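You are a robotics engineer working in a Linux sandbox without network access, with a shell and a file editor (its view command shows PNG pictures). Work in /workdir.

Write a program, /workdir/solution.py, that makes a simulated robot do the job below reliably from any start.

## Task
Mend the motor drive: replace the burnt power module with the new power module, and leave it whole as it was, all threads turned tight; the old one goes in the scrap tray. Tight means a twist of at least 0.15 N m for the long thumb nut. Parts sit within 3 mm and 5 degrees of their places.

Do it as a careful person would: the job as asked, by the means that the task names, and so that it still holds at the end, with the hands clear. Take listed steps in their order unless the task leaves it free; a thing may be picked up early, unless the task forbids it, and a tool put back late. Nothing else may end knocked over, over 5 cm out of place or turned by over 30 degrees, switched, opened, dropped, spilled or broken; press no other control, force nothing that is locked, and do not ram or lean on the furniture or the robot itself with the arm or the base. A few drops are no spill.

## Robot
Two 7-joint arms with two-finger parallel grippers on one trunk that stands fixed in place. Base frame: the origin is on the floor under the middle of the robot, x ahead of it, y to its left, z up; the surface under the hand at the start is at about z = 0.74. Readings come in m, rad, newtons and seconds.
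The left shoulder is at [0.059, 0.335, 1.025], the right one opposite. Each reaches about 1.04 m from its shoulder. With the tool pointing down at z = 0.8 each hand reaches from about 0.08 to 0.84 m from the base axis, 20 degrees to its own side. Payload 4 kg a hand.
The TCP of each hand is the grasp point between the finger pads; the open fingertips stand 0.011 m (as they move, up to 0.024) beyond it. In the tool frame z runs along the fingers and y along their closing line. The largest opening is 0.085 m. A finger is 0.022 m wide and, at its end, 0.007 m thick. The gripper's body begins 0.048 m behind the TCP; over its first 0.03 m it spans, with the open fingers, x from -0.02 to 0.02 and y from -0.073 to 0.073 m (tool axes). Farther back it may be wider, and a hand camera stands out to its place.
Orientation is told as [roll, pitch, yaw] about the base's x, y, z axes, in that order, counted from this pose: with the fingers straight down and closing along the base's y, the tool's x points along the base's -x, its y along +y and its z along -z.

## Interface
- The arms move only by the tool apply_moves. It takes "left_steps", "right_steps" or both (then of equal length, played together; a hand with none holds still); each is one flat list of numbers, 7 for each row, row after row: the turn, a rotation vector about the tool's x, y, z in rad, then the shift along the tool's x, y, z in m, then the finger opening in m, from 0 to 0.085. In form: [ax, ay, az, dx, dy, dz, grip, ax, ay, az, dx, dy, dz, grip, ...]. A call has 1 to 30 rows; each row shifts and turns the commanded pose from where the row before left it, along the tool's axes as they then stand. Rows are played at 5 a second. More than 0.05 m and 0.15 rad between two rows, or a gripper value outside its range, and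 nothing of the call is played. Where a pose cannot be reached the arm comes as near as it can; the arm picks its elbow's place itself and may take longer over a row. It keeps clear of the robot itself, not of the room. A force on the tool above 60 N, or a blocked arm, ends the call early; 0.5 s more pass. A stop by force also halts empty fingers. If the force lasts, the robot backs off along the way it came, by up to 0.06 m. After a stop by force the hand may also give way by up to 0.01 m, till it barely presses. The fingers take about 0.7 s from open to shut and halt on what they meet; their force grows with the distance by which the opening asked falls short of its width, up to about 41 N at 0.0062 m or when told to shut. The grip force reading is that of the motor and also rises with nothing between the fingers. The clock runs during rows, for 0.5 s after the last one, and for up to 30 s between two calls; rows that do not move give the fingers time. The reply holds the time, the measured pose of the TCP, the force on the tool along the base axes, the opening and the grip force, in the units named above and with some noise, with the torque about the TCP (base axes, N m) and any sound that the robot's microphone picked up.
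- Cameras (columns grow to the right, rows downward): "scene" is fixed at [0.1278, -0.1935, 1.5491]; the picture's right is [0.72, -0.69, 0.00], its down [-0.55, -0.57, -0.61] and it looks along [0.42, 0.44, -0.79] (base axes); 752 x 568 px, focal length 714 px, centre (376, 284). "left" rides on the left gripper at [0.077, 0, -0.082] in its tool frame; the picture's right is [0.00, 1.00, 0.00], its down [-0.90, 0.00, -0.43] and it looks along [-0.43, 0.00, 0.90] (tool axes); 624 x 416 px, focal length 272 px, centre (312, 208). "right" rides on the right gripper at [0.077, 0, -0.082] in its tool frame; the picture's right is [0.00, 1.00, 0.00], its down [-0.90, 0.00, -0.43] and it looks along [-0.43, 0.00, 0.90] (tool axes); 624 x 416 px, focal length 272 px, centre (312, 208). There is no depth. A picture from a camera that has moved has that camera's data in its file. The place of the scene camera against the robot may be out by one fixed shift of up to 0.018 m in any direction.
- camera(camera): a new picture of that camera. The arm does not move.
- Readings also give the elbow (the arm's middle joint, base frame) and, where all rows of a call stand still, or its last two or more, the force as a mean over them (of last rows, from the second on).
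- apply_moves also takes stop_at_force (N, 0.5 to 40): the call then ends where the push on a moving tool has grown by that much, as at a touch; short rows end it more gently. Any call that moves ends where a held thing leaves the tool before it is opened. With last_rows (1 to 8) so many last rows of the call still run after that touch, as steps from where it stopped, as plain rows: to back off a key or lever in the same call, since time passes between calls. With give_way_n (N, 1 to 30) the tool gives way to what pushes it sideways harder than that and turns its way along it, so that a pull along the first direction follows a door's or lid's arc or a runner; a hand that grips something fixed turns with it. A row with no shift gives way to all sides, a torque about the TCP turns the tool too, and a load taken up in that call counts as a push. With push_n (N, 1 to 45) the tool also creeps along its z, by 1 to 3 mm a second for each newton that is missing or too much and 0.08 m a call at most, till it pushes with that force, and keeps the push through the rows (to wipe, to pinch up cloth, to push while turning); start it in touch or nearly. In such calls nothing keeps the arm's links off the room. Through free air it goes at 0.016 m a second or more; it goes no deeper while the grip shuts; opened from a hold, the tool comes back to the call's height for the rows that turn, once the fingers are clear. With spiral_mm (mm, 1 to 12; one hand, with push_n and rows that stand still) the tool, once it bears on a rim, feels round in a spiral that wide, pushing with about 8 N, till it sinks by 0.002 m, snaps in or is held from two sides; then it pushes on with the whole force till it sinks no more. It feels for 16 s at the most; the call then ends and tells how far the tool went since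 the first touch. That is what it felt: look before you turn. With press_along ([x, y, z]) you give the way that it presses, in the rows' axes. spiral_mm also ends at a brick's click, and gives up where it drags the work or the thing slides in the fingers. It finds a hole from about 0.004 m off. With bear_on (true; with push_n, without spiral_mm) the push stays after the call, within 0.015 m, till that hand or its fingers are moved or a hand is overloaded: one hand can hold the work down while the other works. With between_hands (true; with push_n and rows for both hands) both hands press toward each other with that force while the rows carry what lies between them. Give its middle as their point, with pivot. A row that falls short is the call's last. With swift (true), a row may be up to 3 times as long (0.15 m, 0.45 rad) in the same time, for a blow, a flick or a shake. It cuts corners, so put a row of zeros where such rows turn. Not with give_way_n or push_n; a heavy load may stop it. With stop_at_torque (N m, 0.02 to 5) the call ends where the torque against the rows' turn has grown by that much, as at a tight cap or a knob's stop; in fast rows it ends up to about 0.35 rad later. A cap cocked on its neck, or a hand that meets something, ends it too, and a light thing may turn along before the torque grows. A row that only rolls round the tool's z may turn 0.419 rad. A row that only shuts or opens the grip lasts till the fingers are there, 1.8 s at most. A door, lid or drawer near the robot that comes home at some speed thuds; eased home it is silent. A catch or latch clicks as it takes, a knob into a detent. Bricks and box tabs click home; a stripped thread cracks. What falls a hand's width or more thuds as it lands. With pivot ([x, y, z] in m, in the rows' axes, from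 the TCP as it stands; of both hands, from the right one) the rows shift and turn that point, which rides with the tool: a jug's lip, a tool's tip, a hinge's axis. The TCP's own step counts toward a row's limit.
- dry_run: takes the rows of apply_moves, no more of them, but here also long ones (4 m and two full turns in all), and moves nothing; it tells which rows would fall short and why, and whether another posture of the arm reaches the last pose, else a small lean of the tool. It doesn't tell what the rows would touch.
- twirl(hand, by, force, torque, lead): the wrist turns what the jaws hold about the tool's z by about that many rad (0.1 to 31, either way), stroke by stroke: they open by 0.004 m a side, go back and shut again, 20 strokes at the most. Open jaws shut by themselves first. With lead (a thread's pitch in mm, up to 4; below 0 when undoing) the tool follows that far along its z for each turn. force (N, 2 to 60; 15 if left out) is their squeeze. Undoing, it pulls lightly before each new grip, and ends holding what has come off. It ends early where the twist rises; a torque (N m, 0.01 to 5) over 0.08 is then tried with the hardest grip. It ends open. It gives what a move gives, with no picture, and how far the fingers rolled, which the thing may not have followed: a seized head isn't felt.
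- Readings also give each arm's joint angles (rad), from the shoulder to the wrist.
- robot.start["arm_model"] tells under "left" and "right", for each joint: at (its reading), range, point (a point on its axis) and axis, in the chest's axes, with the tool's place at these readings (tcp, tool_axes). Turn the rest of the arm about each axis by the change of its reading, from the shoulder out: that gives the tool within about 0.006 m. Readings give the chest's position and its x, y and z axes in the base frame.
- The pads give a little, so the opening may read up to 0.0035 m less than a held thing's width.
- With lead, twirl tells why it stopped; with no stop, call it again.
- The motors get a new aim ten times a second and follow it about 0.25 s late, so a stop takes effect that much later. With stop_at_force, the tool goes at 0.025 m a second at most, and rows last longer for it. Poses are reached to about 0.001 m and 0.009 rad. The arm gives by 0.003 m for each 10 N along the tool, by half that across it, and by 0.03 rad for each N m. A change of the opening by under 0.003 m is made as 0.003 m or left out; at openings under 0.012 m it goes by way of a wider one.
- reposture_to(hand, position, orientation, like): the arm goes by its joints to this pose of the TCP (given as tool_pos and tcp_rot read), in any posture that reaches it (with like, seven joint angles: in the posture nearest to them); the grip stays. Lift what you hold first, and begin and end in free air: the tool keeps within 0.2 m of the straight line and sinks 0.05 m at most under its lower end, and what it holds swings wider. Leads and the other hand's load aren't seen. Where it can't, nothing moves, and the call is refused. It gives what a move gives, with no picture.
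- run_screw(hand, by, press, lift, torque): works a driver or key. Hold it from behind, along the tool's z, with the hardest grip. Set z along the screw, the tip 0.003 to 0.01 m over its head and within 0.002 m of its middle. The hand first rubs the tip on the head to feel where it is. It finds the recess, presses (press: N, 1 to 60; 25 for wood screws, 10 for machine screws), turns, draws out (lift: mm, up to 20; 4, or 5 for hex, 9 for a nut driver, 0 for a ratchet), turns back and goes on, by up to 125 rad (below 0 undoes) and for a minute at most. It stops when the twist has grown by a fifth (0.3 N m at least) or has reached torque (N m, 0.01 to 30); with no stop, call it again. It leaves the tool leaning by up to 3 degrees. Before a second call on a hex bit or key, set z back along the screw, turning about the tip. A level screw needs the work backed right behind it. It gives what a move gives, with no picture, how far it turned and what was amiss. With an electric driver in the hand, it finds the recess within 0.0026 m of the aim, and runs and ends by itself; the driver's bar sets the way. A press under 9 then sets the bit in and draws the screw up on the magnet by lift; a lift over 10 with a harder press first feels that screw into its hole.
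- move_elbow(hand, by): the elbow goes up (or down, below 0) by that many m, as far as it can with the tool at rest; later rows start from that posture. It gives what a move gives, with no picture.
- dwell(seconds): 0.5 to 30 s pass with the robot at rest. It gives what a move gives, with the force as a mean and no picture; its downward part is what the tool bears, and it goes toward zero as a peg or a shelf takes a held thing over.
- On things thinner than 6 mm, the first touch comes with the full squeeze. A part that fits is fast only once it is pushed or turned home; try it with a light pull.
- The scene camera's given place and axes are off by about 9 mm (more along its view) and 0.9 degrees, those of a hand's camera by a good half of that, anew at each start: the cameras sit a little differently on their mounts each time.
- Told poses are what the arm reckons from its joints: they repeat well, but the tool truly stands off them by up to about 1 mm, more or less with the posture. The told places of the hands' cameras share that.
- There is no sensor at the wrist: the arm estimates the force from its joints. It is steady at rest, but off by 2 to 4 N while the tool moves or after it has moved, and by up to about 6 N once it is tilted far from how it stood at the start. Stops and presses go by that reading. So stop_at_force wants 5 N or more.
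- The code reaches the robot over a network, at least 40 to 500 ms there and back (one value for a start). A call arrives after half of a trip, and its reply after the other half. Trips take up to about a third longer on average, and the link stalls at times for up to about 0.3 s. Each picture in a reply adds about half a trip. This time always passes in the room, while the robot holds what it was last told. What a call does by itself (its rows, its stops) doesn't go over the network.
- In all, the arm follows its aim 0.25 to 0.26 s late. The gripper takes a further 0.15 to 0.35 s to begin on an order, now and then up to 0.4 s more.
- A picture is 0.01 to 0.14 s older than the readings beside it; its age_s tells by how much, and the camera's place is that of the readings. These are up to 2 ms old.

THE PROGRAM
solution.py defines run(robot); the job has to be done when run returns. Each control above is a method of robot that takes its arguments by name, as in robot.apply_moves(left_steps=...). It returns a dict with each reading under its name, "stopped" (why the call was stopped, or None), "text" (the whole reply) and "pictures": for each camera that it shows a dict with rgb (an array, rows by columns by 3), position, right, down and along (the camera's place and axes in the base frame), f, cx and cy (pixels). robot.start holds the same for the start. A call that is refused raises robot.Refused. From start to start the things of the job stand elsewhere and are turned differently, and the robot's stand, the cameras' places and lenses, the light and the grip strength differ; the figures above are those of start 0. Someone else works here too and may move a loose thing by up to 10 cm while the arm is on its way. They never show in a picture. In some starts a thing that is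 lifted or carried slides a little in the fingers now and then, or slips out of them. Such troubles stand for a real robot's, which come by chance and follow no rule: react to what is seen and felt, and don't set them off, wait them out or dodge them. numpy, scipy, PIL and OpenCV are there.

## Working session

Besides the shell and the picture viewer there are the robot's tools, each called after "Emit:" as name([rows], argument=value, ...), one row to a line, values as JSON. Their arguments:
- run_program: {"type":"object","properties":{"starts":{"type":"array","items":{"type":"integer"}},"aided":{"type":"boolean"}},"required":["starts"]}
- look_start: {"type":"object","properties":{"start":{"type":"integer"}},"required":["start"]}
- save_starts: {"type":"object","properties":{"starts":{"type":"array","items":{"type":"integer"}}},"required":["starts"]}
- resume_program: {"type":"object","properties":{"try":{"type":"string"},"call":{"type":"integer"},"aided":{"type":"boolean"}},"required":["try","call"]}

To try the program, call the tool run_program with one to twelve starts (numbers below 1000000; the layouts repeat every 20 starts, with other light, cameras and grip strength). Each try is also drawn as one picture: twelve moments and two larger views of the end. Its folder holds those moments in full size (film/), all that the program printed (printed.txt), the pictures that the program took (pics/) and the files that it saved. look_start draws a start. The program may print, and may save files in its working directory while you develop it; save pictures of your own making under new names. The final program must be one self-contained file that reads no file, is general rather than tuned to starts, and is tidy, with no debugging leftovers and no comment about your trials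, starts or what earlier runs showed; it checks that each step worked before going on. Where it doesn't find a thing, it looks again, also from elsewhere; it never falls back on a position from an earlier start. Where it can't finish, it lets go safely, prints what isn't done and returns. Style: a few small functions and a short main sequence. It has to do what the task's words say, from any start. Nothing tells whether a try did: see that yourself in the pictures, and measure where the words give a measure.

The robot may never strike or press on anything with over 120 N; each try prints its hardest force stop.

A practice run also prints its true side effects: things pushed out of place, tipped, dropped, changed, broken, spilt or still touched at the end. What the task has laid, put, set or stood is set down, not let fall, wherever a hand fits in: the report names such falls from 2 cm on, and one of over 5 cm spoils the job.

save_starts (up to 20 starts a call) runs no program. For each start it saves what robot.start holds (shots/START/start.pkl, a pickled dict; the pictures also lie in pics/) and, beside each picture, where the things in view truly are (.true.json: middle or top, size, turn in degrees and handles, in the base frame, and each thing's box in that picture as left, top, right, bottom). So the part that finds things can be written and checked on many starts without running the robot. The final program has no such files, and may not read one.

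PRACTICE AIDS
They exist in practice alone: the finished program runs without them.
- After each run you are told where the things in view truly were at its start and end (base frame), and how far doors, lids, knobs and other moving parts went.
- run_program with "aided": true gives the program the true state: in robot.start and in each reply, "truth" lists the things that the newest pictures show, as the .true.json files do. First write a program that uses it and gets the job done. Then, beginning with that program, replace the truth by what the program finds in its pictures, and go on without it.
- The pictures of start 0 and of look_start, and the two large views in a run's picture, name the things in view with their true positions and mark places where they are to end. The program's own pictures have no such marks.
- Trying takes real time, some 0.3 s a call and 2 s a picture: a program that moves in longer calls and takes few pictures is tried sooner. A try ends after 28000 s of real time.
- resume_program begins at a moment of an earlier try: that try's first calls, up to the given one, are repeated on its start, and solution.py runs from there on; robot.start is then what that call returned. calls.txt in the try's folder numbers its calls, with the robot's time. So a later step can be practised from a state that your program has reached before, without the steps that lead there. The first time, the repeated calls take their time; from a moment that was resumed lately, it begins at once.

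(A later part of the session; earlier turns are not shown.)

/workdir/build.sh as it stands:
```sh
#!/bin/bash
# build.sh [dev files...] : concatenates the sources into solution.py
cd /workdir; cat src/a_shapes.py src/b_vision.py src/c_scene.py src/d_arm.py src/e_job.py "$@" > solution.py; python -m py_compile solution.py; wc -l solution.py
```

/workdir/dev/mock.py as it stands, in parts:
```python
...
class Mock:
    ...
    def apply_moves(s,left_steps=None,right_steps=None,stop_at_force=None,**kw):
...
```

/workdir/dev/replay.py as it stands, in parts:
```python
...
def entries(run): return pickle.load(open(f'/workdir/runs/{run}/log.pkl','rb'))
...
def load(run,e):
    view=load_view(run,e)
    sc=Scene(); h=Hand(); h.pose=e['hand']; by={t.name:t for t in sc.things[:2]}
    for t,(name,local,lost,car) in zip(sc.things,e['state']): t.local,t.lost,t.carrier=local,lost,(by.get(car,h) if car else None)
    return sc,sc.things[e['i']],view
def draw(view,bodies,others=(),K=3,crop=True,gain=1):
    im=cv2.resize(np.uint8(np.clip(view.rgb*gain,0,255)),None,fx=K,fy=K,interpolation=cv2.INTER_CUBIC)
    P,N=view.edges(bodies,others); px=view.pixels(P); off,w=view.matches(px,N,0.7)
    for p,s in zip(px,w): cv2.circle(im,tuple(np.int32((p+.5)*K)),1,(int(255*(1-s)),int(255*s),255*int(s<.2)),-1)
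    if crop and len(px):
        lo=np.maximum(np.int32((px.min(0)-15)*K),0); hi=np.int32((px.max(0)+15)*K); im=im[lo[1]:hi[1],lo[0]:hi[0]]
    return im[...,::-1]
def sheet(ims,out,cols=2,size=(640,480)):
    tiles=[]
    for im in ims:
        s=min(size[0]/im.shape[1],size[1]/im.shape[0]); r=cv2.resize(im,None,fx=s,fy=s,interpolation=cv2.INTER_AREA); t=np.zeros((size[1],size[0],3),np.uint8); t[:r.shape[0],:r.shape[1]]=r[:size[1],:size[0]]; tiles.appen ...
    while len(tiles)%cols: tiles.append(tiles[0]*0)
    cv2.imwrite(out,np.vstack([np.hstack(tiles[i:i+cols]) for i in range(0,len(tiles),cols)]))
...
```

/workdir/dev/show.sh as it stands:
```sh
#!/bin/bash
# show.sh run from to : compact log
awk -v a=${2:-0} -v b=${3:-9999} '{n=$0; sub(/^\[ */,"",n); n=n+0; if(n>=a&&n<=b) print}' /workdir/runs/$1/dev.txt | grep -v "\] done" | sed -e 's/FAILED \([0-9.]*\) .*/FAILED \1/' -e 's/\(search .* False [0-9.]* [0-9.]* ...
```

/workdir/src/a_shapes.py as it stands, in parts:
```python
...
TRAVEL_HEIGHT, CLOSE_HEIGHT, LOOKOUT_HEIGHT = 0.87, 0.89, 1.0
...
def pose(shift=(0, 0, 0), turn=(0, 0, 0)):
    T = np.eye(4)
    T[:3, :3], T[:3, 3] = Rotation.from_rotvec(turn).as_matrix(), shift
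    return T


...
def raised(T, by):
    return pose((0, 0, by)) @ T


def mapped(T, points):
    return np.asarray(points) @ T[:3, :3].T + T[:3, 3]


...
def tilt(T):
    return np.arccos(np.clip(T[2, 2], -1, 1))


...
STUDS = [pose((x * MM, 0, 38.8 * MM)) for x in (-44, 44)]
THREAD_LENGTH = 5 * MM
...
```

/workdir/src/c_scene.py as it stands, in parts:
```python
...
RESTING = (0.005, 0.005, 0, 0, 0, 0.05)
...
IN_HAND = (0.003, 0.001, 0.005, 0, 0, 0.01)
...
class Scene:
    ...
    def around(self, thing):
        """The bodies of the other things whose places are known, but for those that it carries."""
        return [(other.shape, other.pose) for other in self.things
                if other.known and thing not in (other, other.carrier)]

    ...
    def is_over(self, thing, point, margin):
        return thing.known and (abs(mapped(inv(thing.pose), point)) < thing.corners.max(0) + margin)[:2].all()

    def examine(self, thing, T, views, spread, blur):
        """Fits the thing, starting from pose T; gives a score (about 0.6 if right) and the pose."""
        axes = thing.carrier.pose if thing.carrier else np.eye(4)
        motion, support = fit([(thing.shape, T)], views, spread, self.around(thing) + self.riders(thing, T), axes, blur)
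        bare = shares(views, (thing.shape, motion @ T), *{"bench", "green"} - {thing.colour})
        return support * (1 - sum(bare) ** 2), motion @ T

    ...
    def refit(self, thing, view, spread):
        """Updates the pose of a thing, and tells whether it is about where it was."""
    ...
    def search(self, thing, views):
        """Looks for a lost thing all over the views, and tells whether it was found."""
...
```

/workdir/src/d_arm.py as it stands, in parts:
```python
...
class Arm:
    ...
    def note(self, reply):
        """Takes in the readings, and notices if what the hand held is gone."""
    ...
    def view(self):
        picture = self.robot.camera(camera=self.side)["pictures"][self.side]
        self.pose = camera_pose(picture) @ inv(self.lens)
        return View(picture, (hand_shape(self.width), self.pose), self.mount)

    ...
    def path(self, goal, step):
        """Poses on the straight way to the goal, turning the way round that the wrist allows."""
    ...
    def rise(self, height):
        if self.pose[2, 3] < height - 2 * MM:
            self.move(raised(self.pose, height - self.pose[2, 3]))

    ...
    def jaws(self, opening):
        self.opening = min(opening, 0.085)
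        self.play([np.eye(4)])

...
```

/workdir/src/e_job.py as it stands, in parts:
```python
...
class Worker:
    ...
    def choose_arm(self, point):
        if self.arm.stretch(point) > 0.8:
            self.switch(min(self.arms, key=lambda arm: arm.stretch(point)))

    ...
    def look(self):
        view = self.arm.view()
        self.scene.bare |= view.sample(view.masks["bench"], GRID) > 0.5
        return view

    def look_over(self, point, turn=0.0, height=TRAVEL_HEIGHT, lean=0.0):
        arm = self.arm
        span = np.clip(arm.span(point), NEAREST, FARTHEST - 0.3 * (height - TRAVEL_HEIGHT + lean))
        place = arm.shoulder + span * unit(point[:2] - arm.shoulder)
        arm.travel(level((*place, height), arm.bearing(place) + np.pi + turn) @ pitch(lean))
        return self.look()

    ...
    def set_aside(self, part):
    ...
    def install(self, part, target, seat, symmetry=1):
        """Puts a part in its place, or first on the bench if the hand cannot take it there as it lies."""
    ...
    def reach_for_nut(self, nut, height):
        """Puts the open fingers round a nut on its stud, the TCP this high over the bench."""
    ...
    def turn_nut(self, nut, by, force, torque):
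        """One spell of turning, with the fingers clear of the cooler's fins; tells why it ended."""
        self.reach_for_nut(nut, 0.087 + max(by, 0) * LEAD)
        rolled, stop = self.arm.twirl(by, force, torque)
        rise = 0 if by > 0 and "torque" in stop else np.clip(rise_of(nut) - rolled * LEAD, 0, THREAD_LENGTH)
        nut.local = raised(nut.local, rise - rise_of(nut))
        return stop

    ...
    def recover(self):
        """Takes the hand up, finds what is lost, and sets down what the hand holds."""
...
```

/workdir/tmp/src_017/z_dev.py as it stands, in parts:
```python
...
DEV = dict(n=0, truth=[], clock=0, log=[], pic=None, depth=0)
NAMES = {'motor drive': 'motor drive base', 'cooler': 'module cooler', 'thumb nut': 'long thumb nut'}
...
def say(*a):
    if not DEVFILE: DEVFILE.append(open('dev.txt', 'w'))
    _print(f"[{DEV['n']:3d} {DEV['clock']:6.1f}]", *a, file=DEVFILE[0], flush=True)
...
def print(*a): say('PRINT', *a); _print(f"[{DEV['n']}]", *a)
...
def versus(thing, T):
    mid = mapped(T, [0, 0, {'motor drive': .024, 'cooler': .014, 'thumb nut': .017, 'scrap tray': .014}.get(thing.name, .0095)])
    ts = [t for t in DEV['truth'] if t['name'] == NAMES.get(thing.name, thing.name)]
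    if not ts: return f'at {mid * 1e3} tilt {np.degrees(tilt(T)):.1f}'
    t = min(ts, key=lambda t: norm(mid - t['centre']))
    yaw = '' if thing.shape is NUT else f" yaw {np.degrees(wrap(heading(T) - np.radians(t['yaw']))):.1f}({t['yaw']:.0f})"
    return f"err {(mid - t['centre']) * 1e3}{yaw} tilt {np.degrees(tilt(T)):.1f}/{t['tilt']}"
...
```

```bash
cd /workdir && export OMP_NUM_THREADS=1 && cat > dev/t18.py <<'E'
from replay import *
ims=[]
for spec in sys.argv[1:]:
    run,n,i=spec.split(':'); e=[e for e in entries(run) if e['n']==int(n) and e['i']==int(i)][0]; sc,t,v=load(run,e)
    S.DEV['truth']=e['truth']
    s,T=sc.examine(t,t.pose,[v],IN_HAND,2)
    print(spec,round(s,2),versus(t,T),(inv(e['hand'])@T)[:3,3]*1e3)
    ims.append(draw(v,[(t.shape,T)],sc.around(t),K=6,gain=1.6))
sheet(ims,'/workdir/tmp/r.png',cols=2,size=(640,480))
E
grep -n "held" runs/018_start74/dev.txt | grep nut | head -3; cd dev; python t18.py 018_start74:287:5 018_start74:289:5 018_start74:312:5 018_start74:341:5 || python t18.py 018_start74:287:6 018_start74:289:6 018_start74:312:6 018_start74:341:6
```

```text
36:[ 85  436.0]      follow thumb nut 0.47 err [ 0.7  0.5 -0.7] tilt 0.0/1 held [  1.2  -0.3 -44. ] lean -0.0
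37:[ 87  440.1]      follow thumb nut 0.56 err [ 0.9 -0.2 -0.3] tilt 0.1/0 held [  1.4  -0.2 -42.6] lean 0.0
38:[ 89  442.4]      follow thumb nut 0.57 err [ 0.5 -0.3 -0.3] tilt 0.2/0 held [  1.2  -0.2 -42.4] lean 0.0
018_start74:287:5 0.48 err [ 0.3  0.5 -1. ] tilt 0.1/1 [  1.7   0.1 -45.2]
018_start74:289:5 0.41 err [ 1.5 -0.4  1.6] tilt 0.2/1 [ -0.3   0.1 -42.8]
018_start74:312:5 0.56 err [ 0.   0.  -0.9] tilt 0.3/0 [  1.4   0.2 -44.7]
018_start74:341:5 0.39 err [1.5 0.5 1.4] tilt 0.5/0 [ -0.6   0.2 -43.3]
```

View /workdir/tmp/r.png

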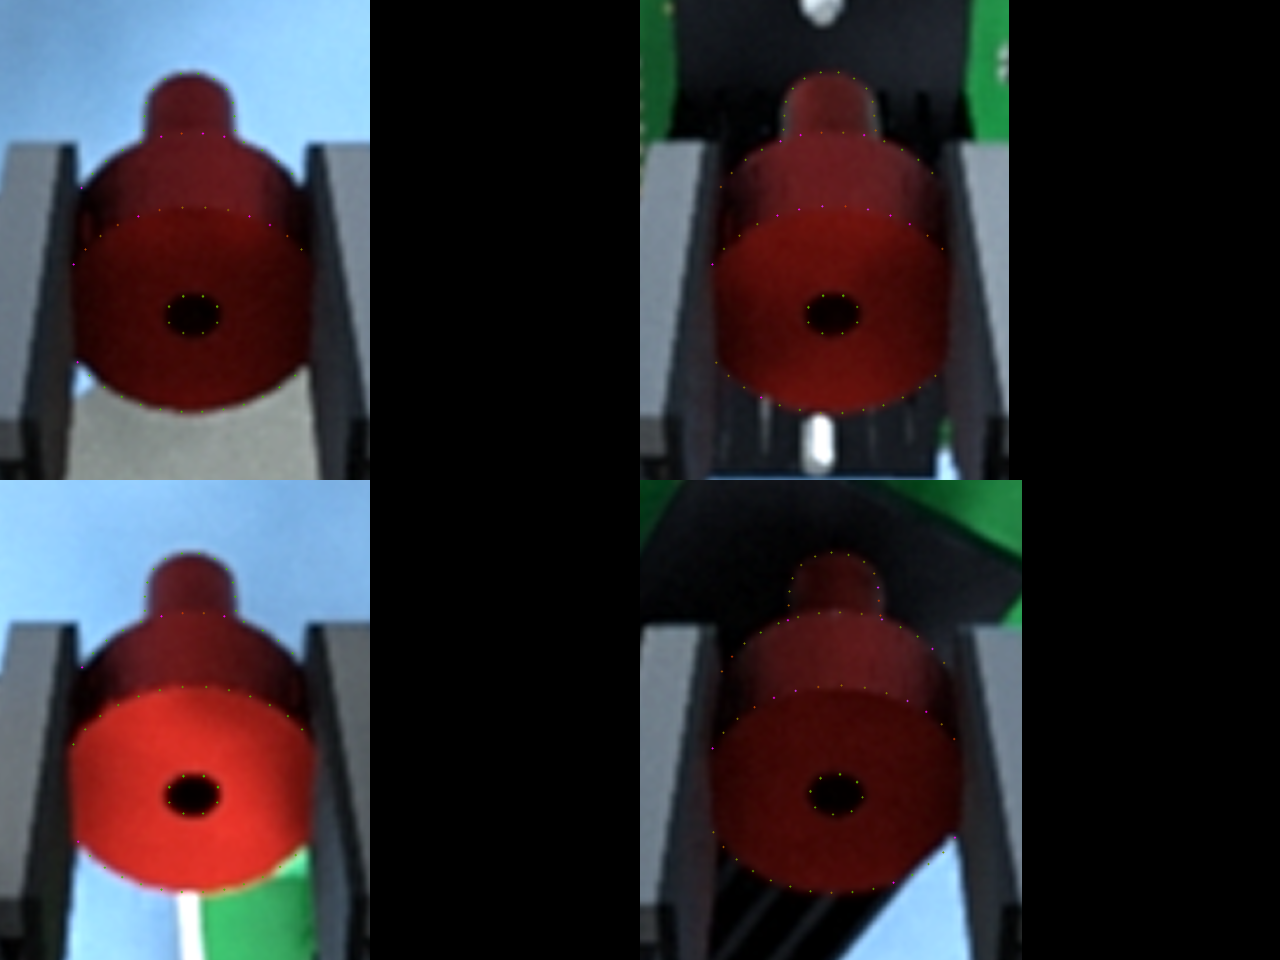

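```bash
cd /workdir && export OMP_NUM_THREADS=1 && cat > dev/t19.py <<'E'
from replay import *
import collections
mid={'cooler':.014,'thumb nut':.017}
stats=collections.defaultdict(list)
for run in sorted(os.path.basename(d) for d in glob.glob('/workdir/runs/01[3-8]_start*')):
    if not os.path.exists(f'/workdir/runs/{run}/log.pkl'): continue
    prev=None
    for e in entries(run):
        name,local,lost,car=e['state'][e['i']]
        if e['kind']!='follow' : prev=None if e['i']>1 else prev; continue
        if e['i']<2: continue
        if car not in('left','right'): prev=None; continue
        est=mapped(local,[0,0,mid.get(name,.0095)])
        tr=[x for x in e['truth'] if x['name']==NAMES.get(name,name)]
        if not tr: continue
        t=min(tr,key=lambda x:norm(mapped(inv(e['hand']),x['centre'])-est)); true=mapped(inv(e['hand']),t['centre'])
        if norm(true-est)>.02: prev=None; continue
        if prev is None:
            stats[name].append((est-true)*1e3)
            if norm(true-est)>.0022: print(run,e['n'],name,'first',(true-est)*1e3,'tilt',t['tilt'],round(np.degrees(tilt(e['hand']))))
        elif norm(true-prev)>.002: print(run,e['n'],name,'later',(true-prev)*1e3,'tilt',t['tilt'],round(np.degrees(tilt(e['hand']))))
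        prev=true
for n,s in stats.items():
    s=np.array(s); s=s[norm(s,axis=1)<2.2]; print(n,len(s),s.mean(0).round(2).tolist(),s.std(0).round(2).tolist())
E
cd dev; python t19.py
```

```text
013_start1 49 thumb nut later [-0.9  2.  -0.7] tilt 0 0
013_start12 46 thumb nut first [ 1.8  1.2 -0.7] tilt 0 0
013_start12 50 thumb nut later [-1.1 -1.6 -1. ] tilt 1 0
013_start13 117 burnt power module later [ 0.6  2.3 -0.1] tilt 0 0
013_start6 94 cooler later [-0.6  0.2 -4. ] tilt 0 0
013_start7 163 cooler later [-0.   0.3 -4.5] tilt 0 0
013_start8 248 burnt power module first [-3.4  0.4  4.5] tilt 0 0
013_start8 271 new power module later [-0.2  0.4 -5.4] tilt 1 1
014_start15 92 new power module first [1.1 2.1 0.7] tilt 90 0
015_start14 166 new power module first [ 0.6 -0.2  2.1] tilt 180 30
015_start14 235 new power module first [1.4 1.9 0.9] tilt 90 0
015_start19 160 thumb nut first [ 3.3 -0.7 -1.9] tilt 89 0
015_start19 182 thumb nut first [ 1.5 -0.8 -1.8] tilt 89 0
015_start19 204 thumb nut first [ 2.1 -0.3 -2. ] tilt 90 0
015_start19 226 thumb nut first [ 1.8 -1.3 -1.6] tilt 89 0
015_start29 238 thumb nut first [ 1.6  0.8 -1.6] tilt 74 13
015_start32 75 thumb nut first [-1.9 -1.3 -2. ] tilt 0 1
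015_start32 77 thumb nut later [2.6 0.2 0.2] tilt 0 0
015_start32 98 cooler later [ 1.6 -1.7 -0.4] tilt 0 0
015_start33 79 thumb nut later [ 0.1 -2.  -0.5] tilt 0 0
016_start41 376 thumb nut first [-1.5 -0.5  1.6] tilt 90 28
016_start44 432 thumb nut first [-1.5  0.4  2.6] tilt 90 30
016_start45 166 thumb nut later [ 1.8 -0.1  3.2] tilt 13 23
016_start45 168 thumb nut later [-6.4 -0.6 11.2] tilt 23 23
016_start45 756 thumb nut first [ 1.   2.3 -1.3] tilt 180 30
016_start45 786 thumb nut first [ 2.7  0.6 -2.6] tilt 90 30
016_start47 234 thumb nut first [1.2 2.5 0.3] tilt 0 0
016_start47 308 thumb nut first [1.5 1.9 0.3] tilt 0 0
016_start50 274 thumb nut later [ -0.2   0.3 -10.4] tilt 0 0
016_start51 115 thumb nut first [ 2.4  0.3 -2. ] tilt 90 30
016_start51 247 cooler first [-0.2 -0.1 -4.1] tilt 1 0
016_start51 303 cooler later [  5.1   0.2 -15.9] tilt 11 0
016_start51 325 cooler later [1.7 0.5 2.5] tilt 5 0
016_start51 327 cooler later [-0.3  0.1 -2.5] tilt 3 0
016_start51 426 thumb nut first [-1.6 -1.2  3. ] tilt 90 30
016_start54 112 thumb nut first [-1.9 -0.6  3.2] tilt 90 30
016_start54 173 cooler later [ 0.2  0.1 -6.2] tilt 0 0
016_start56 81 thumb nut first [ 1.7  0.1 -1.4] tilt 74 13
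016_start56 181 new power module later [ 0.2 -0.1 -2.5] tilt 0 0
016_start59 62 thumb nut later [  0.1   0.4 -12.3] tilt 0 0
016_start59 340 thumb nut first [-1.9 -0.7  3.5] tilt 90 29
016_start59 466 thumb nut first [-1.  -0.4  2.7] tilt 90 30
017_start62 105 thumb nut first [ 0.7  0.4 -2.4] tilt 0 1
017_start66 78 thumb nut first [0.9 2.  0.6] tilt 1 1
017_start66 108 thumb nut later [-1.9  0.8  3.9] tilt 0 0
017_start66 196 burnt power module first [-0.3  5.2 -1.5] tilt 35 33
017_start66 199 burnt power module later [-1.4 -1.2 -0.9] tilt 3 0
017_start66 223 burnt power module first [1.3 2.  0.1] tilt 0 0
017_start66 291 thumb nut first [ 1.7  0.9 -9.2] tilt 1 0
017_start67 139 thumb nut first [ 4.1  0.6 -3. ] tilt 89 30
017_start67 389 thumb nut first [1.9 1.1 0.2] tilt 1 0
017_start68 200 new power module first [ 0.7 -1.3  1.7] tilt 170 31
017_start70 145 cooler first [-1.6 -1.2  1.7] tilt 8 7
018_start73 166 new power module later [ 0.2  1.2 -1.9] tilt 0 0
018_start75 270 cooler later [-0.4  0.2 -4.8] tilt 0 1
018_start78 133 cooler later [ 0.1  0.1 -3.3] tilt 1 1
018_start78 156 burnt power module later [ 0.1  0.6 -3.7] tilt 0 0
018_start78 200 cooler later [ 1.   0.5 -1.7] tilt 0 0
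018_start81 260 thumb nut later [1.9 0.4 0.7] tilt 1 60
018_start85 154 burnt power module later [1.6 0.9 0.9] tilt 1 1
018_start85 200 cooler later [-1.3  1.3 -1.4] tilt 0 0
018_start89 168 new power module later [-0.   0.5 -4.3] tilt 1 0
018_start89 205 cooler later [ 0.4 -0.3 -3.2] tilt 1 1
018_start91 82 thumb nut first [-0.8 -1.1 -1.8] tilt 0 0
thumb nut 234 [-0.07, -0.16, 0.07] [0.72, 0.7, 0.69]
cooler 128 [0.09, -0.08, -0.02] [0.7, 0.75, 0.44]
burnt power module 57 [0.04, -0.15, 0.12] [0.76, 0.81, 0.42]
new power module 77 [0.01, -0.14, -0.08] [0.8, 0.78, 0.43]
```

```bash
cd /workdir && export OMP_NUM_THREADS=1 && cat > dev/t20.py <<'E'
from replay import *
import collections
from multiprocessing import Pool
mid={'cooler':.014,'thumb nut':.017}
OPT={'free':(0.003,0.001,0.005,0,0,0.01),'fixed':(0,0.001,0.005,0,0,0.01)}
def one(run):
    out=[]; cur=None; E=entries(run)
    for k,e in enumerate(E):
        name,local,lost,car=e['state'][e['i']]
        if e['i']<2: continue
        if e['kind']!='follow' or car not in('left','right'): cur=None; continue
        if cur is None: cur={o:local.copy() for o in OPT}
        if name.startswith('burnt') or tilt(e['hand'])>.1: continue
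        sc,t,v=load(run,e)
        for o in OPT:
            t.local=cur[o]; Scene.refit(sc,t,v,OPT[o]); cur[o]=t.local
        if k+1<len(E) and E[k+1]['n']==e['n'] and E[k+1]['i']==0:
            sc.refit(sc.drive,v,RESTING)
            d=[x for x in e['truth'] if x['name']=='motor drive base']; tr=[x for x in e['truth'] if x['name']==NAMES.get(name,name)]
            if not d or not tr: continue
            derr=sc.drive.pose[:3,3]-d[0]['centre']; derr[2]=0
            for o in OPT:
                est=mapped(e['hand']@cur[o],[0,0,mid.get(name,.0095)]); c=min((np.array(x['centre']) for x in tr),key=lambda c:norm(c-est))
                out.append((name,o,run,e['n'],e['hand'][:3,:3].T@(est-c-derr)*1e3))
    return out
if __name__=='__main__':
    runs=sorted(os.path.basename(d) for d in glob.glob('/workdir/runs/01[78]_start*'))
    R=sum(Pool(2).map(one,runs),[]); pickle.dump(R,open('/workdir/tmp/t20.pkl','wb'))
    for name in sorted({r[0] for r in R}):
        for o in OPT:
            s=np.array([r[4] for r in R if r[:2]==(name,o)]); print(name,o,len(s),'mean',s.mean(0).round(2).tolist(),'std',s.std(0).round(2).tolist(),'max',abs(s).max(0).round(2).tolist())
E
cd dev; time python t20.py
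```

```text
cooler free 65 mean [0.29, 0.06, 0.24] std [0.45, 0.4, 0.35] max [1.36, 0.91, 1.22]
cooler fixed 65 mean [0.31, 0.06, 0.21] std [0.58, 0.4, 0.39] max [1.87, 0.93, 1.09]
new power module free 75 mean [-0.21, 0.01, 1.08] std [0.44, 0.43, 0.45] max [1.3, 1.08, 1.9]
new power module fixed 75 mean [0.5, -0.06, 0.15] std [0.55, 0.44, 0.63] max [1.74, 1.2, 1.48]
thumb nut free 139 mean [-0.18, -0.17, -0.2] std [0.74, 0.46, 0.73] max [2.08, 1.21, 2.12]
thumb nut fixed 139 mean [-0.41, -0.16, 0.08] std [0.68, 0.46, 0.67] max [1.75, 1.2, 1.83]
real	1m42.153s
user	3m7.139s
sys	0m4.591s
```

```bash
cd /workdir && export OMP_NUM_THREADS=1 && cat > dev/t21.py <<'E'
from replay import *
from multiprocessing import Pool
def one(run):
    out=[]; E=entries(run); cur=None
    for k,e in enumerate(E):
        name,local,lost,car=e['state'][e['i']]
        if e['i']<2: continue
        if e['kind']!='follow' or car not in('left','right') or name!='thumb nut' or tilt(e['hand'])>.1: cur=None; continue
        if cur is None: cur=e['n']; first=local.copy()
        sc,t,v=load(run,e); row=[]
        for g in (1,1.5,2.2):
            lin=60*(v.rgb/60)**g/g
            v.slopes=np.gradient(cv2.GaussianBlur(lin,(0,0),0.8),axis=(1,0))
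            s,T=sc.examine(t,t.pose,[v],IN_HAND,2); row.append((inv(e['hand'])@T)[0,3]*1e3)
        over=sc.is_over(sc.drive,t.pose[:3,3],0)
        out.append((run,cur,over,first[0,3]*1e3,*row))
    return out
if __name__=='__main__':
    runs=sorted(os.path.basename(d) for d in glob.glob('/workdir/runs/018_start*'))
    R=sum(Pool(2).map(one,runs),[])
    for key in dict.fromkeys(r[:2] for r in R):
        a=np.array([r[4:] for r in R if r[:2]==key and not r[2]]); b=np.array([r[4:] for r in R if r[:2]==key and r[2]])
        if len(a) and len(b) and key[1]>190: print(key,'first',round([r[3] for r in R if r[:2]==key][0],1),'bench',a.mean(0),'drive',b.mean(0),'diff',b.mean(0)-a.mean(0))
E
cd dev; time python t21.py
```

```text
('018_start72', 222) first 0.4 bench [ 0.9  0.4 -0. ] drive [0.3 0.3 0.3] diff [-0.5 -0.2  0.3]
('018_start72', 264) first 0.1 bench [1.1 0.7 0.1] drive [0.8 0.7 0.8] diff [-0.3  0.1  0.6]
('018_start73', 207) first 0.7 bench [ 0.5  0.2 -0.1] drive [0.7 0.7 0.7] diff [0.2 0.5 0.8]
('018_start73', 249) first -0.7 bench [0.5 0.2 0. ] drive [0.6 0.5 0.4] diff [0.2 0.2 0.4]
('018_start74', 287) first -0.0 bench [1.5 1.1 0.7] drive [-0.4 -0.1  0.2] diff [-1.9 -1.2 -0.5]
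('018_start74', 331) first -0.1 bench [1.2 0.7 0.1] drive [ 0.   0.  -0.1] diff [-1.2 -0.7 -0.2]
('018_start74', 371) first -0.2 bench [ 0.2 -0.4 -1. ] drive [ 0.3 -0.1 -0.4] diff [0.  0.4 0.6]
('018_start75', 300) first 1.0 bench [1.5 1.1 0.7] drive [1.6 1.7 1.8] diff [0.1 0.5 1.1]
('018_start75', 336) first 0.1 bench [0.8 0.4 0.1] drive [0.  0.3 0.7] diff [-0.8 -0.1  0.6]
('018_start76', 217) first -0.4 bench [-0.5 -0.3 -0.2] drive [-0.1 -0.1 -0.1] diff [0.4 0.2 0.1]
('018_start76', 253) first -0.1 bench [ 0.1 -0.1 -0.3] drive [0.1 0.1 0.1] diff [-0.   0.2  0.4]
('018_start77', 220) first 0.3 bench [0.9 0.7 0.4] drive [0.6 0.7 0.8] diff [-0.3 -0.   0.4]
('018_start77', 263) first 0.1 bench [ 0.6  0.4 -0. ] drive [0.5 0.5 0.7] diff [-0.1  0.2  0.7]
('018_start78', 219) first -0.5 bench [-0.1 -0.4 -0.7] drive [-0.3 -0.3 -0.2] diff [-0.2  0.1  0.5]
('018_start78', 255) first 0.8 bench [1.5 1.2 0.8] drive [1.5 1.4 1.5] diff [-0.   0.2  0.7]
('018_start79', 234) first 0.0 bench [0.4 0.4 0.3] drive [-0.   0.2  0.5] diff [-0.5 -0.2  0.2]
('018_start79', 272) first 0.3 bench [0.4 0.4 0.4] drive [0.6 0.6 0.6] diff [0.2 0.2 0.2]
('018_start81', 207) first 1.0 bench [0.3 0.4 0.6] drive [1.  0.9 1.1] diff [0.7 0.5 0.5]
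('018_start81', 285) first 0.5 bench [0.7 0.4 0.1] drive [0.2 0.1 0.1] diff [-0.5 -0.3 -0. ]
('018_start85', 219) first -0.2 bench [0.7 0.6 0.4] drive [0.6 0.5 0.4] diff [-0.2 -0.1  0. ]
('018_start85', 260) first 0.1 bench [1.  0.8 0.5] drive [-0.3  0.   0.5] diff [-1.3 -0.7  0.1]
('018_start89', 224) first 0.5 bench [0.8 0.5 0. ] drive [0.7 0.6 0.5] diff [-0.1  0.1  0.4]
('018_start89', 265) first 0.3 bench [0.9 0.6 0.2] drive [0.6 0.6 0.6] diff [-0.4  0.   0.4]
('018_start91', 221) first 0.8 bench [1.3 0.7 0.2] drive [1.  0.7 0.7] diff [-0.3  0.   0.4]
('018_start91', 260) first 0.5 bench [1.  0.5 0.1] drive [1.  0.8 0.7] diff [-0.   0.3  0.6]
real	0m39.949s
user	1m1.297s
sys	0m5.732s
```

```bash
cd /workdir && dev/show.sh 018_start76 285 400 150 | grep -v " f drv"; grep -c "TWIST False" runs/018_start*/dev.txt | tr '\n' ' '
```

```text
[289 1123.3] twirl right 14.0, 15.0, 0.2} [0.4822, -0.1356, 0.8278] [-0.002, -0.004, 2.662] F [-0.7, 0.8, -0.5] w 0.0372 q [ 0.6 0.6 0.2 1.8 -0.2 0.8 
[299 1132.4] push 0.8314 2.037 Tz 0.0 Fz -0.2 w 0.0412 0.0 
[300 1133.2] push 0.8303 1.964 Tz 0.14 Fz -0.1 w 0.0412 0.2 
[301 1133.9] push 0.8304 1.895 Tz -0.07 Fz 0.6 w 0.0412 0.1 
[302 1134.7] push 0.8308 1.824 Tz -0.11 Fz 0.0 w 0.0412 0.1 
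[304 1136.8] push 0.8308 1.759 Tz 0.16 Fz 5.5 w 0.0236 33.7 
[305 1137.5] push 0.8308 1.691 Tz 0.11 Fz 8.6 w 0.0236 34.2 
[306 1138.3] push 0.8308 1.622 Tz 0.04 Fz 8.8 w 0.0236 33.6 
[307 1139.0] push 0.8308 1.553 Tz 0.2 Fz 7.6 w 0.0236 33.2 
[308 1139.8] push 0.8308 1.485 Tz 0.2 Fz 8.1 w 0.0236 34.0 
[309 1140.5] push 0.8308 1.417 Tz 0.24 Fz 7.6 w 0.0236 33.5 
[310 1141.3] push 0.8307 1.347 Tz 0.38 Fz 6.9 w 0.0236 33.7 
[311 1142.9] TWIST True
[311 1142.9] STEP tighten ['thumb nut']
[322 1188.7] twirl right 14.0, 15.0, 0.2} [0.4374, -0.06, 0.8287] [-0.002, 0.0, -3.046] F [0.6, 0.3, -0.6] w 0.0372 q [ 0.7 0.6 0.1 1.8 -0.1 0.8 -0.5]
[332 1200.3] push 0.8301 -1.119 Tz -0.02 Fz 0.0 w 0.0412 0.1 
[333 1201.0] push 0.83 -1.187 Tz -0.12 Fz -0.5 w 0.0412 0.0 
[334 1201.8] push 0.8298 -1.258 Tz -0.02 Fz 0.0 w 0.0412 0.0 
[335 1202.5] push 0.8297 -1.326 Tz -0.04 Fz -0.2 w 0.0412 0.0 
[337 1204.7] push 0.8314 -1.391 Tz 0.15 Fz 6.5 w 0.0236 33.7 
[338 1205.4] push 0.8313 -1.461 Tz 0.03 Fz 6.0 w 0.0236 33.6 
[339 1206.2] push 0.8313 -1.529 Tz 0.2 Fz 8.0 w 0.0236 33.6 
[340 1206.9] push 0.8313 -1.597 Tz 0.17 Fz 8.2 w 0.0236 34.0 
[341 1207.7] push 0.8313 -1.672 Tz 0.14 Fz 8.4 w 0.0236 33.3 
[342 1208.4] push 0.8313 -1.739 Tz 0.29 Fz 5.1 w 0.0236 33.6 
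[343 1210.0] TWIST True
[343 1210.0] STEP tighten ['thumb nut']
[354 1222.5] push 0.8303 2.031 Tz 0.06 Fz 2.1 w 0.0412 0.1 
[355 1223.3] push 0.8302 1.96 Tz -0.03 Fz 0.0 w 0.0412 0.0 
[356 1224.0] push 0.8303 1.892 Tz -0.12 Fz 0.0 w 0.0412 0.1 
[357 1224.8] push 0.8305 1.818 Tz -0.07 Fz 0.6 w 0.0412 0.1 
[359 1226.7] push 0.8306 1.756 Tz 0.08 Fz 6.7 w 0.0248 34.0 
[360 1227.5] push 0.8301 1.689 Tz 0.01 Fz 5.4 w 0.0248 33.3 
[361 1228.2] push 0.8298 1.614 Tz 0.01 Fz 9.3 w 0.0244 34.0 
[362 1229.0] push 0.8296 1.541 Tz -0.14 Fz 5.4 w 0.024 33.9 
[363 1229.7] push 0.8292 1.464 Tz -0.27 Fz 7.8 w 0.0236 33.8 
[364 1230.6] push 0.8289 1.407 Tz 0.02 Fz 7.0 w 0.0232 33.7 
[365 1231.3] push 0.8286 1.345 Tz 0.31 Fz 7.7 w 0.0236 33.6 
[366 1232.9] TWIST True
[370 1238.4] seat thumb nut 0.55 (0.55) err [-0.3 0.2 -1.2] tilt 0.0/0
[373 1240.3] seat thumb nut 0.55 (0.55) err [ 0. 0.4 -0.2] tilt 0.0/0
[376 1241.9] seat cooler 0.52 (0.52) err [ 0.8 0.5 -0.4] yaw 0.2(-60) tilt 0.0/0
[378 1246.9] reposture_to right [0.4195, -0.4802, 0.9994] [-0.003, 0.002, 2.761] F [0.4, 0.0, 1.0] w 0.0416 q [-0.5 0.2 -0.1 1.7 0. 1.2 -0. ] 
[378 1246.9] END cpu 63.41576942
runs/018_start72/dev.txt:0 runs/018_start73/dev.txt:1 runs/018_start74/dev.txt:0 runs/018_start75/dev.txt:0 runs/018_start76/dev.txt:0 runs/018_start77/dev.txt:0 runs/018_start78/dev.txt:0 runs/018_start79/dev.txt:0 runs/018_start81/dev.txt:0 runs/018_start85/dev.txt:0 runs/018_start89/dev.txt:0 runs/018_start91/dev.txt:1 
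```

```bash
cd /workdir && export OMP_NUM_THREADS=1 && cat > dev/t22.py <<'E'
from replay import *
import re
idles=[];
for run in sorted(os.path.basename(d) for d in glob.glob('/workdir/runs/018_start*')):
    L=open(f'/workdir/runs/{run}/dev.txt').read().split('\n'); E=entries(run)
    def yaws(n,after):
        es=[e for e in E if e['n'] and (e['n']>n if after else e['n']<n)]; e=es[0] if after else es[-1]
        d=[x for x in e['truth'] if x['name']=='motor drive base'][0]; ns=[x for x in e['truth'] if x['name']=='long thumb nut']
        ax=np.array([np.cos(np.radians(d['yaw'])),np.sin(np.radians(d['yaw'])),0])
        return d['yaw'],{int((np.array(x['centre'])-d['centre'])@ax>0):x['yaw']-d['yaw'] for x in ns}
    cur=[]
    for l in L:
        m=re.match(r'\[ *(\d+).*push (\S+) (\S+) Tz (\S+) Fz (\S+) w (\S+)',l)
        if m: cur.append([float(x) for x in m.groups()])
        elif 'TWIST' in l:
            c=np.array(cur); cur=[]; idles.append(c[:4,3]); a,b=yaws(c[0,0],0),yaws(c[-1,0],1)
            print(run[9:],int(c[0,0]),l.split()[-1][0],'drv',int(b[0]-a[0]),'nuts',[int((b[1][k]-a[1][k]+180)%360-180) if k in a[1] and k in b[1] else None for k in (0,1)],'idle',round(c[:4,3].mean(),2),' '.join(f'{x:.2f}' for x in c[4:,3]-c[:4,3].mean()),'| w',' '.join(f'{x*1e4-200:.0f}' for x in c[4:,5]))
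I=np.array(idles); print('all',I.mean(),I.std(),'within',np.sqrt(I.var(1,ddof=1).mean()),'max',abs(I).max())
E
cd dev; python t22.py
```

```text
72 310 T drv 0 nuts [0, -3] idle 0.01 0.12 -0.02 0.19 0.30 | w 40 35 32 32
72 340 T drv 0 nuts [-43, 0] idle -0.04 0.09 0.06 0.21 0.24 0.22 0.24 0.19 0.17 0.19 0.22 0.30 | w 45 45 45 45 45 45 45 45 45 45 45
72 367 T drv 0 nuts [0, 0] idle -0.03 0.06 -0.14 -0.04 0.24 0.64 | w 45 40 35 32 35
73 296 T drv 0 nuts [0, -8] idle 0.13 0.12 0.29 | w 43 43
73 324 F drv 0 nuts [-30, 0] idle 0.11 0.02 -0.02 -0.24 0.15 0.18 0.05 0.12 0.19 0.23 0.21 -0.08 -0.05 | w 43 40 37 32 32 32 32 32 32 32 32 32
73 354 T drv 0 nuts [-3, 0] idle 0.09 -0.00 0.21 0.11 -0.00 -0.21 -0.27 0.26 0.53 | w 48 48 48 43 40 37 32 32
73 378 T drv 0 nuts [0, -1] idle 0.1 0.29 | w 37
74 415 T drv 0 nuts [-20, 0] idle 0.06 0.07 0.15 0.22 0.24 0.23 0.28 | w 44 44 44 44 44 48
74 447 T drv 0 nuts [0, 0] idle -0.16 0.24 0.24 0.16 0.10 -0.01 0.24 0.59 | w 48 48 44 39 37 32 37
74 470 T drv 0 nuts [0, 0] idle 0.04 -0.09 0.11 0.44 | w 37 32 37
75 391 T drv 0 nuts [0, -20] idle 0.03 0.23 0.14 0.18 0.25 0.22 0.37 | w 31 31 31 31 31 35
75 423 T drv 0 nuts [-1, 0] idle -0.02 0.17 0.09 0.05 -0.06 0.08 -0.05 0.31 | w 49 49 49 44 40 35 31
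75 446 T drv 0 nuts [0, 0] idle 0.02 0.05 -0.01 0.07 -0.12 0.03 0.39 | w 49 49 44 35 31 35
76 299 T drv 0 nuts [0, -27] idle -0.01 0.17 0.12 0.05 0.21 0.21 0.25 0.39 | w 36 36 36 36 36 36 36
76 332 T drv 0 nuts [-24, 0] idle -0.05 0.20 0.08 0.25 0.22 0.19 0.34 | w 36 36 36 36 36 36
76 354 T drv 0 nuts [0, 0] idle -0.04 0.12 0.05 0.05 -0.10 -0.23 0.06 0.35 | w 48 48 44 40 36 32 36
77 312 T drv 0 nuts [-17, 0] idle 0.04 0.10 0.04 -0.07 0.18 0.17 0.24 0.22 0.24 0.29 | w 43 40 37 30 30 30 30 30 30
77 347 T drv 0 nuts [0, -9] idle -0.06 0.09 0.05 -0.02 0.01 0.27 0.25 0.29 | w 50 43 40 37 30 30 30
77 370 T drv 0 nuts [0, 0] idle 0.07 0.32 | w 50
78 302 T drv 0 nuts [0, -15] idle -0.08 0.20 0.25 0.24 0.40 | w 43 43 43 43
78 332 T drv 0 nuts [-24, 0] idle -0.07 0.19 0.16 0.08 0.18 0.18 0.11 0.32 | w 32 32 32 32 32 32 32
78 355 T drv 0 nuts [0, 0] idle -0.13 0.05 0.30 | w 32 32
79 322 T drv 0 nuts [0, -5] idle -0.16 0.10 0.05 0.04 0.04 0.23 0.42 | w 47 45 40 33 33 33
79 354 T drv 0 nuts [-31, 0] idle 0.05 -0.30 -0.31 -0.05 -0.08 -0.08 0.04 -0.08 0.02 0.17 0.07 0.34 | w 40 35 33 33 33 33 33 33 33 33 33
79 381 T drv 0 nuts [-1, -1] idle 0.01 0.13 0.11 0.07 -0.06 -0.19 0.20 0.71 | w 47 47 45 40 35 33 35
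81 334 T drv 0 nuts [0, -4] idle -0.05 0.18 0.34 | w 31 31
81 362 T drv 0 nuts [-8, 1] idle -0.2 0.21 0.33 | w 44 44
81 380 T drv 0 nuts [0, 0] idle -0.11 0.01 0.33 | w 37 31
85 310 T drv 0 nuts [0, -6] idle -0.04 0.18 0.10 0.07 -0.03 -0.01 -0.05 -0.11 0.18 0.35 | w 47 47 47 47 44 39 37 31 31
85 345 T drv 0 nuts [-39, 0] idle -0.04 0.13 0.19 0.17 0.15 0.26 0.25 0.22 0.26 0.22 0.26 0.34 | w 31 31 31 31 31 31 31 31 31 31 31
85 372 T drv 0 nuts [0, 0] idle -0.02 0.24 0.29 | w 47 47
89 310 T drv 0 nuts [0, -11] idle 0.02 0.28 0.15 0.15 -0.01 0.00 -0.06 0.05 0.21 0.18 0.29 | w 49 49 49 49 43 40 31 31 31 31
89 346 T drv 0 nuts [-2, 0] idle -0.02 0.14 0.10 0.20 0.10 0.14 0.40 | w 49 49 43 40 31 31
89 368 T drv 0 nuts [0, 0] idle 0.05 0.32 | w 43
91 310 T drv -1 nuts [1, -14] idle 0.14 0.01 0.05 0.27 0.35 | w 48 48 48 48
91 340 F drv 0 nuts [-42, 0] idle 0.14 0.06 0.02 0.05 0.10 0.23 0.13 -0.06 0.18 0.20 0.11 0.26 0.14 | w 32 32 32 32 32 32 32 32 32 32 32 32
91 370 T drv 0 nuts [-1, 0] idle -0.07 0.12 -0.01 0.04 0.29 | w 44 40 36 32
91 390 T drv 0 nuts [0, 0] idle 0.08 0.50 | w 36
all -0.005 0.10377100294702553 within 0.07256575965070725 max 0.26
```

```bash
cd /workdir && export OMP_NUM_THREADS=1 && cat > dev/t23.py <<'E'
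from replay import *
import re
for run in sorted(os.path.basename(d) for d in glob.glob('/workdir/runs/'+sys.argv[1]+'_start*')):
    L=open(f'/workdir/runs/{run}/dev.txt').read().split('\n'); E=entries(run)
    ev=[(int(l[1:4]),'tw'+re.search(r"'by': (\S+),",l)[1][:4]+('!' if 'torque asked' in l else '')) for l in L if ' twirl ' in l and "'by': -" not in l]+[(int(l[1:4]),'chk'+l.split()[-1][0]) for l in L if 'TWIST' in l]
    first=min(ev)[0]; hist={0:[],1:[]}
    for e in E:
        if not e['n'] or e['n']<first-12: continue
        d=[x for x in e['truth'] if x['name']=='motor drive base']
        if not d: continue
        d=d[0]; ax=np.array([np.cos(np.radians(d['yaw'])),np.sin(np.radians(d['yaw'])),0])
        for x in e['truth']:
            r=np.array(x['centre'])-d['centre']
            if x['name']=='long thumb nut' and abs(abs(r@ax)-.044)<.003 and abs(norm(r[:2])-.044)<.003 and .795<x['centre'][2]<.8025: hist[int(r@ax>0)].append((e['n'],x['yaw']-d['yaw'],x['centre'][2]))
    for k in sorted(hist,key=lambda k:hist[k][0][0]):
        h=hist[k]; out=[]; y0=h[0][1]; last=0; pn=h[0][0]
        for n,y,z in h:
            a=(y0-y)%360
            if abs((a-last+180)%360-180)>1.5: out.append(f"{'+'.join(t for m,t in sorted(ev) if pn<=m<=n)}:{a:.0f}/{z*1e3-790:.0f}"); last=a
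            pn=n
        print(run[9:],k,f'z0 {h[0][2]}',' '.join(out))
E
cd dev; python t23.py 018
```

```text
Traceback (most recent call last):
  File "/workdir/dev/t23.py", line 13, in <module>
    r=np.array(x['centre'])-d['centre']
               ~^^^^^^^^^^
KeyError: 'centre'
```

```bash
cd /workdir/dev && export OMP_NUM_THREADS=1 && sed -i "s/for x in e\['truth'\]:/for x in [x for x in e['truth'] if 'centre' in x]:/" t23.py && python t23.py 018
```

```text
72 0 z0 0.801 tw16.0:119/9 tw16.0:298/7 tw14.0!:274/7 chkT:317/7
72 1 z0 0.801 tw16.0:136/9 tw16.0:316/7 tw14.0!:123/6 chkT:126/6
73 0 z0 0.801 tw16.0:140/9 tw16.0:320/7 tw14.0!:257/7 chkF:287/7 tw14.0!:358/7 chkT:1/7
73 1 z0 0.801 tw16.0:196/9 tw16.0:254/8 tw14.0!:120/6 chkT:128/6
74 1 z0 0.801 tw16.0:176/9 tw16.0:357/7 tw14.0!:1/7
74 0 z0 0.801 tw16.0:179/9 tw16.0:177/8 tw14.0!:119/6 chkT:139/6
75 0 z0 0.801 tw16.0:195/9 tw16.0:32/7 tw14.0!:356/7
75 1 z0 0.801 tw16.0:77/10 tw16.0:257/8 tw14.0!:105/6 chkT:125/6
76 0 z0 0.801 tw16.0:197/9 tw16.0:297/7 tw14.0!:238/7 chkT:262/7
76 1 z0 0.801 tw16.0:129/9 tw16.0:311/7 tw14.0!:123/6 chkT:150/6
77 1 z0 0.801 tw16.0:131/9 tw5.59:92/7 tw14.0!:323/7 chkT:332/7
77 0 z0 0.801 tw16.0:123/9 tw16.0:125/8 tw5.76:97/7 chkT:113/6
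78 0 z0 0.801 tw16.0:181/9 tw16.0:18/7 tw14.0!:318/7 chkT:342/7
78 1 z0 0.801 tw16.0:201/9 tw16.0:264/8 tw14.0!:112/6 chkT:127/6
79 0 z0 0.801 tw16.0:198/9 tw16.0:230/8 tw14.0!:183/7 chkT:214/7
79 1 z0 0.801 tw16.0:197/9 tw16.0:248/8 tw14.0!:143/6 chkT:148/6
81 0 z0 0.801 tw16.0:179/9 tw14.0!:177/8 tw14.0!:209/7 chkT:217/7
81 1 z0 0.801 tw16.0:196/9 tw16.0:26/7 tw14.0!:153/6 chkT:157/6
85 0 z0 0.801 tw16.0:94/9 tw16.0:274/7 tw14.0!:293/7 chkT:332/7
85 1 z0 0.801 tw16.0:196/9 tw16.0:33/7 tw14.0!:134/6 chkT:140/6
89 0 z0 0.801 tw16.0:197/9 tw16.0:257/8 tw14.0!:218/7 chkT:220/7
89 1 z0 0.801 tw16.0:197/9 tw16.0:278/7 tw14.0!:134/6 chkT:145/6
91 0 z0 0.801 tw16.0:170/9 tw16.0:351/7 tw14.0!:254/7 chkF:296/7 tw14.0!:310/7
91 1 z0 0.801 tw16.0:197/9 tw16.0:257/8 tw14.0!:113/6 chkT:127/6
```

```bash
cd /workdir && cat > src/w_thread.py <<'E'

# ======== thread experiments (dev) ========
def truth_nuts():
    d = [x for x in DEV['truth'] if x['name'] == 'motor drive base'][0]; ax = np.array([np.cos(np.radians(d['yaw'])), np.sin(np.radians(d['yaw'])), 0]); out = {}
    for x in DEV['truth']:
        if x['name'] == 'long thumb nut' and abs(norm((np.array(x['centre']) - d['centre'])[:2]) - .044) < .004:
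            out[int((np.array(x['centre']) - d['centre']) @ ax > 0)] = (int((d['yaw'] - x['yaw']) % 360), x['centre'][2])
    c = [(x['centre'][2], x['tilt']) for x in DEV['truth'] if x['name'] == 'module cooler']
    return f"nuts {sorted(out.items())} cooler {c} drv {d['yaw']}"
def profile(w, nut, strokes, height=0.0905):
    w.choose_arm(nut.pose[:3, 3]); arm = w.arm; say('PROFILE', int(nut.local[0, 3] > 0), strokes)
    arm.rise(TRAVEL_HEIGHT); w.reach_for_nut(nut, height); opening, s = arm.opening, np.sign(strokes)
    def roll(a, **o):
        return arm.note(arm.robot.apply_moves(**{arm.side + '_steps': [0, 0, a, 0, 0, 0, arm.opening]}, **o))[arm.side + '_torque'][2]
    for _ in range(abs(strokes)):
        idle = np.mean([roll(-s * 0.0785) for _ in range(10)]); arm.jaws(0)
        for k in range(5):
            t = np.mean([roll(s * 0.0785 / 2) for _ in range(4)]); arm.view()
            say('PROF', f'{t - idle:.2f} w {arm.width}', truth_nuts())
            if abs(t - idle) > 0.42: break
        arm.jaws(opening)
        if k < 4: break
def spell(w, nut, by, torque=0.2):
    stop = w.turn_nut(nut, by, 15, torque); w.look(); say('SPELL', by, stop, truth_nuts()); return stop
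_work = work
def work(w):
    sc = w.scene; a, b = sc.nuts; p = sc.drive.pose[:2, 3]; at = lambda x, y: norm(p - (x, y)) < 0.01
    w.recover()
    if at(.61, -.017):
        w.set_aside(a); w.set_aside(b); w.set_aside(sc.cooler); w.install(a, sc.drive, raised(STUDS[0], THREAD_LENGTH), symmetry=4); say('ON', truth_nuts())
        w.choose_arm(a.pose[:3, 3])
        for _ in range(6):
            if 'torque' in spell(w, a, 14): break
        profile(w, a, 2, 0.088); profile(w, a, -3, 0.088); profile(w, a, 4, 0.088)
    elif at(.612, .071):
        profile(w, a, -3); profile(w, a, 5); profile(w, b, -3); profile(w, b, 5)
    elif at(.399, .015):
        w.set_aside(b); profile(w, a, -4); profile(w, a, 6)
    elif at(.458, .035):
        profile(w, a, 2); profile(w, a, -3); profile(w, b, -3); profile(w, a, 2); profile(w, b, 2); profile(w, a, 1); profile(w, b, 1); profile(w, a, 2); profile(w, b, 2)
    else:
        _work(w); w.look_over(sc.drive.pose[:3, 3]); say('JOB', truth_nuts())
        profile(w, a, 3); profile(w, b, -2); profile(w, a, 6); profile(w, b, 3); profile(w, a, 1)
E
./build.sh src/z_dev.py src/w_thread.py
```

```text
1285 solution.py
```

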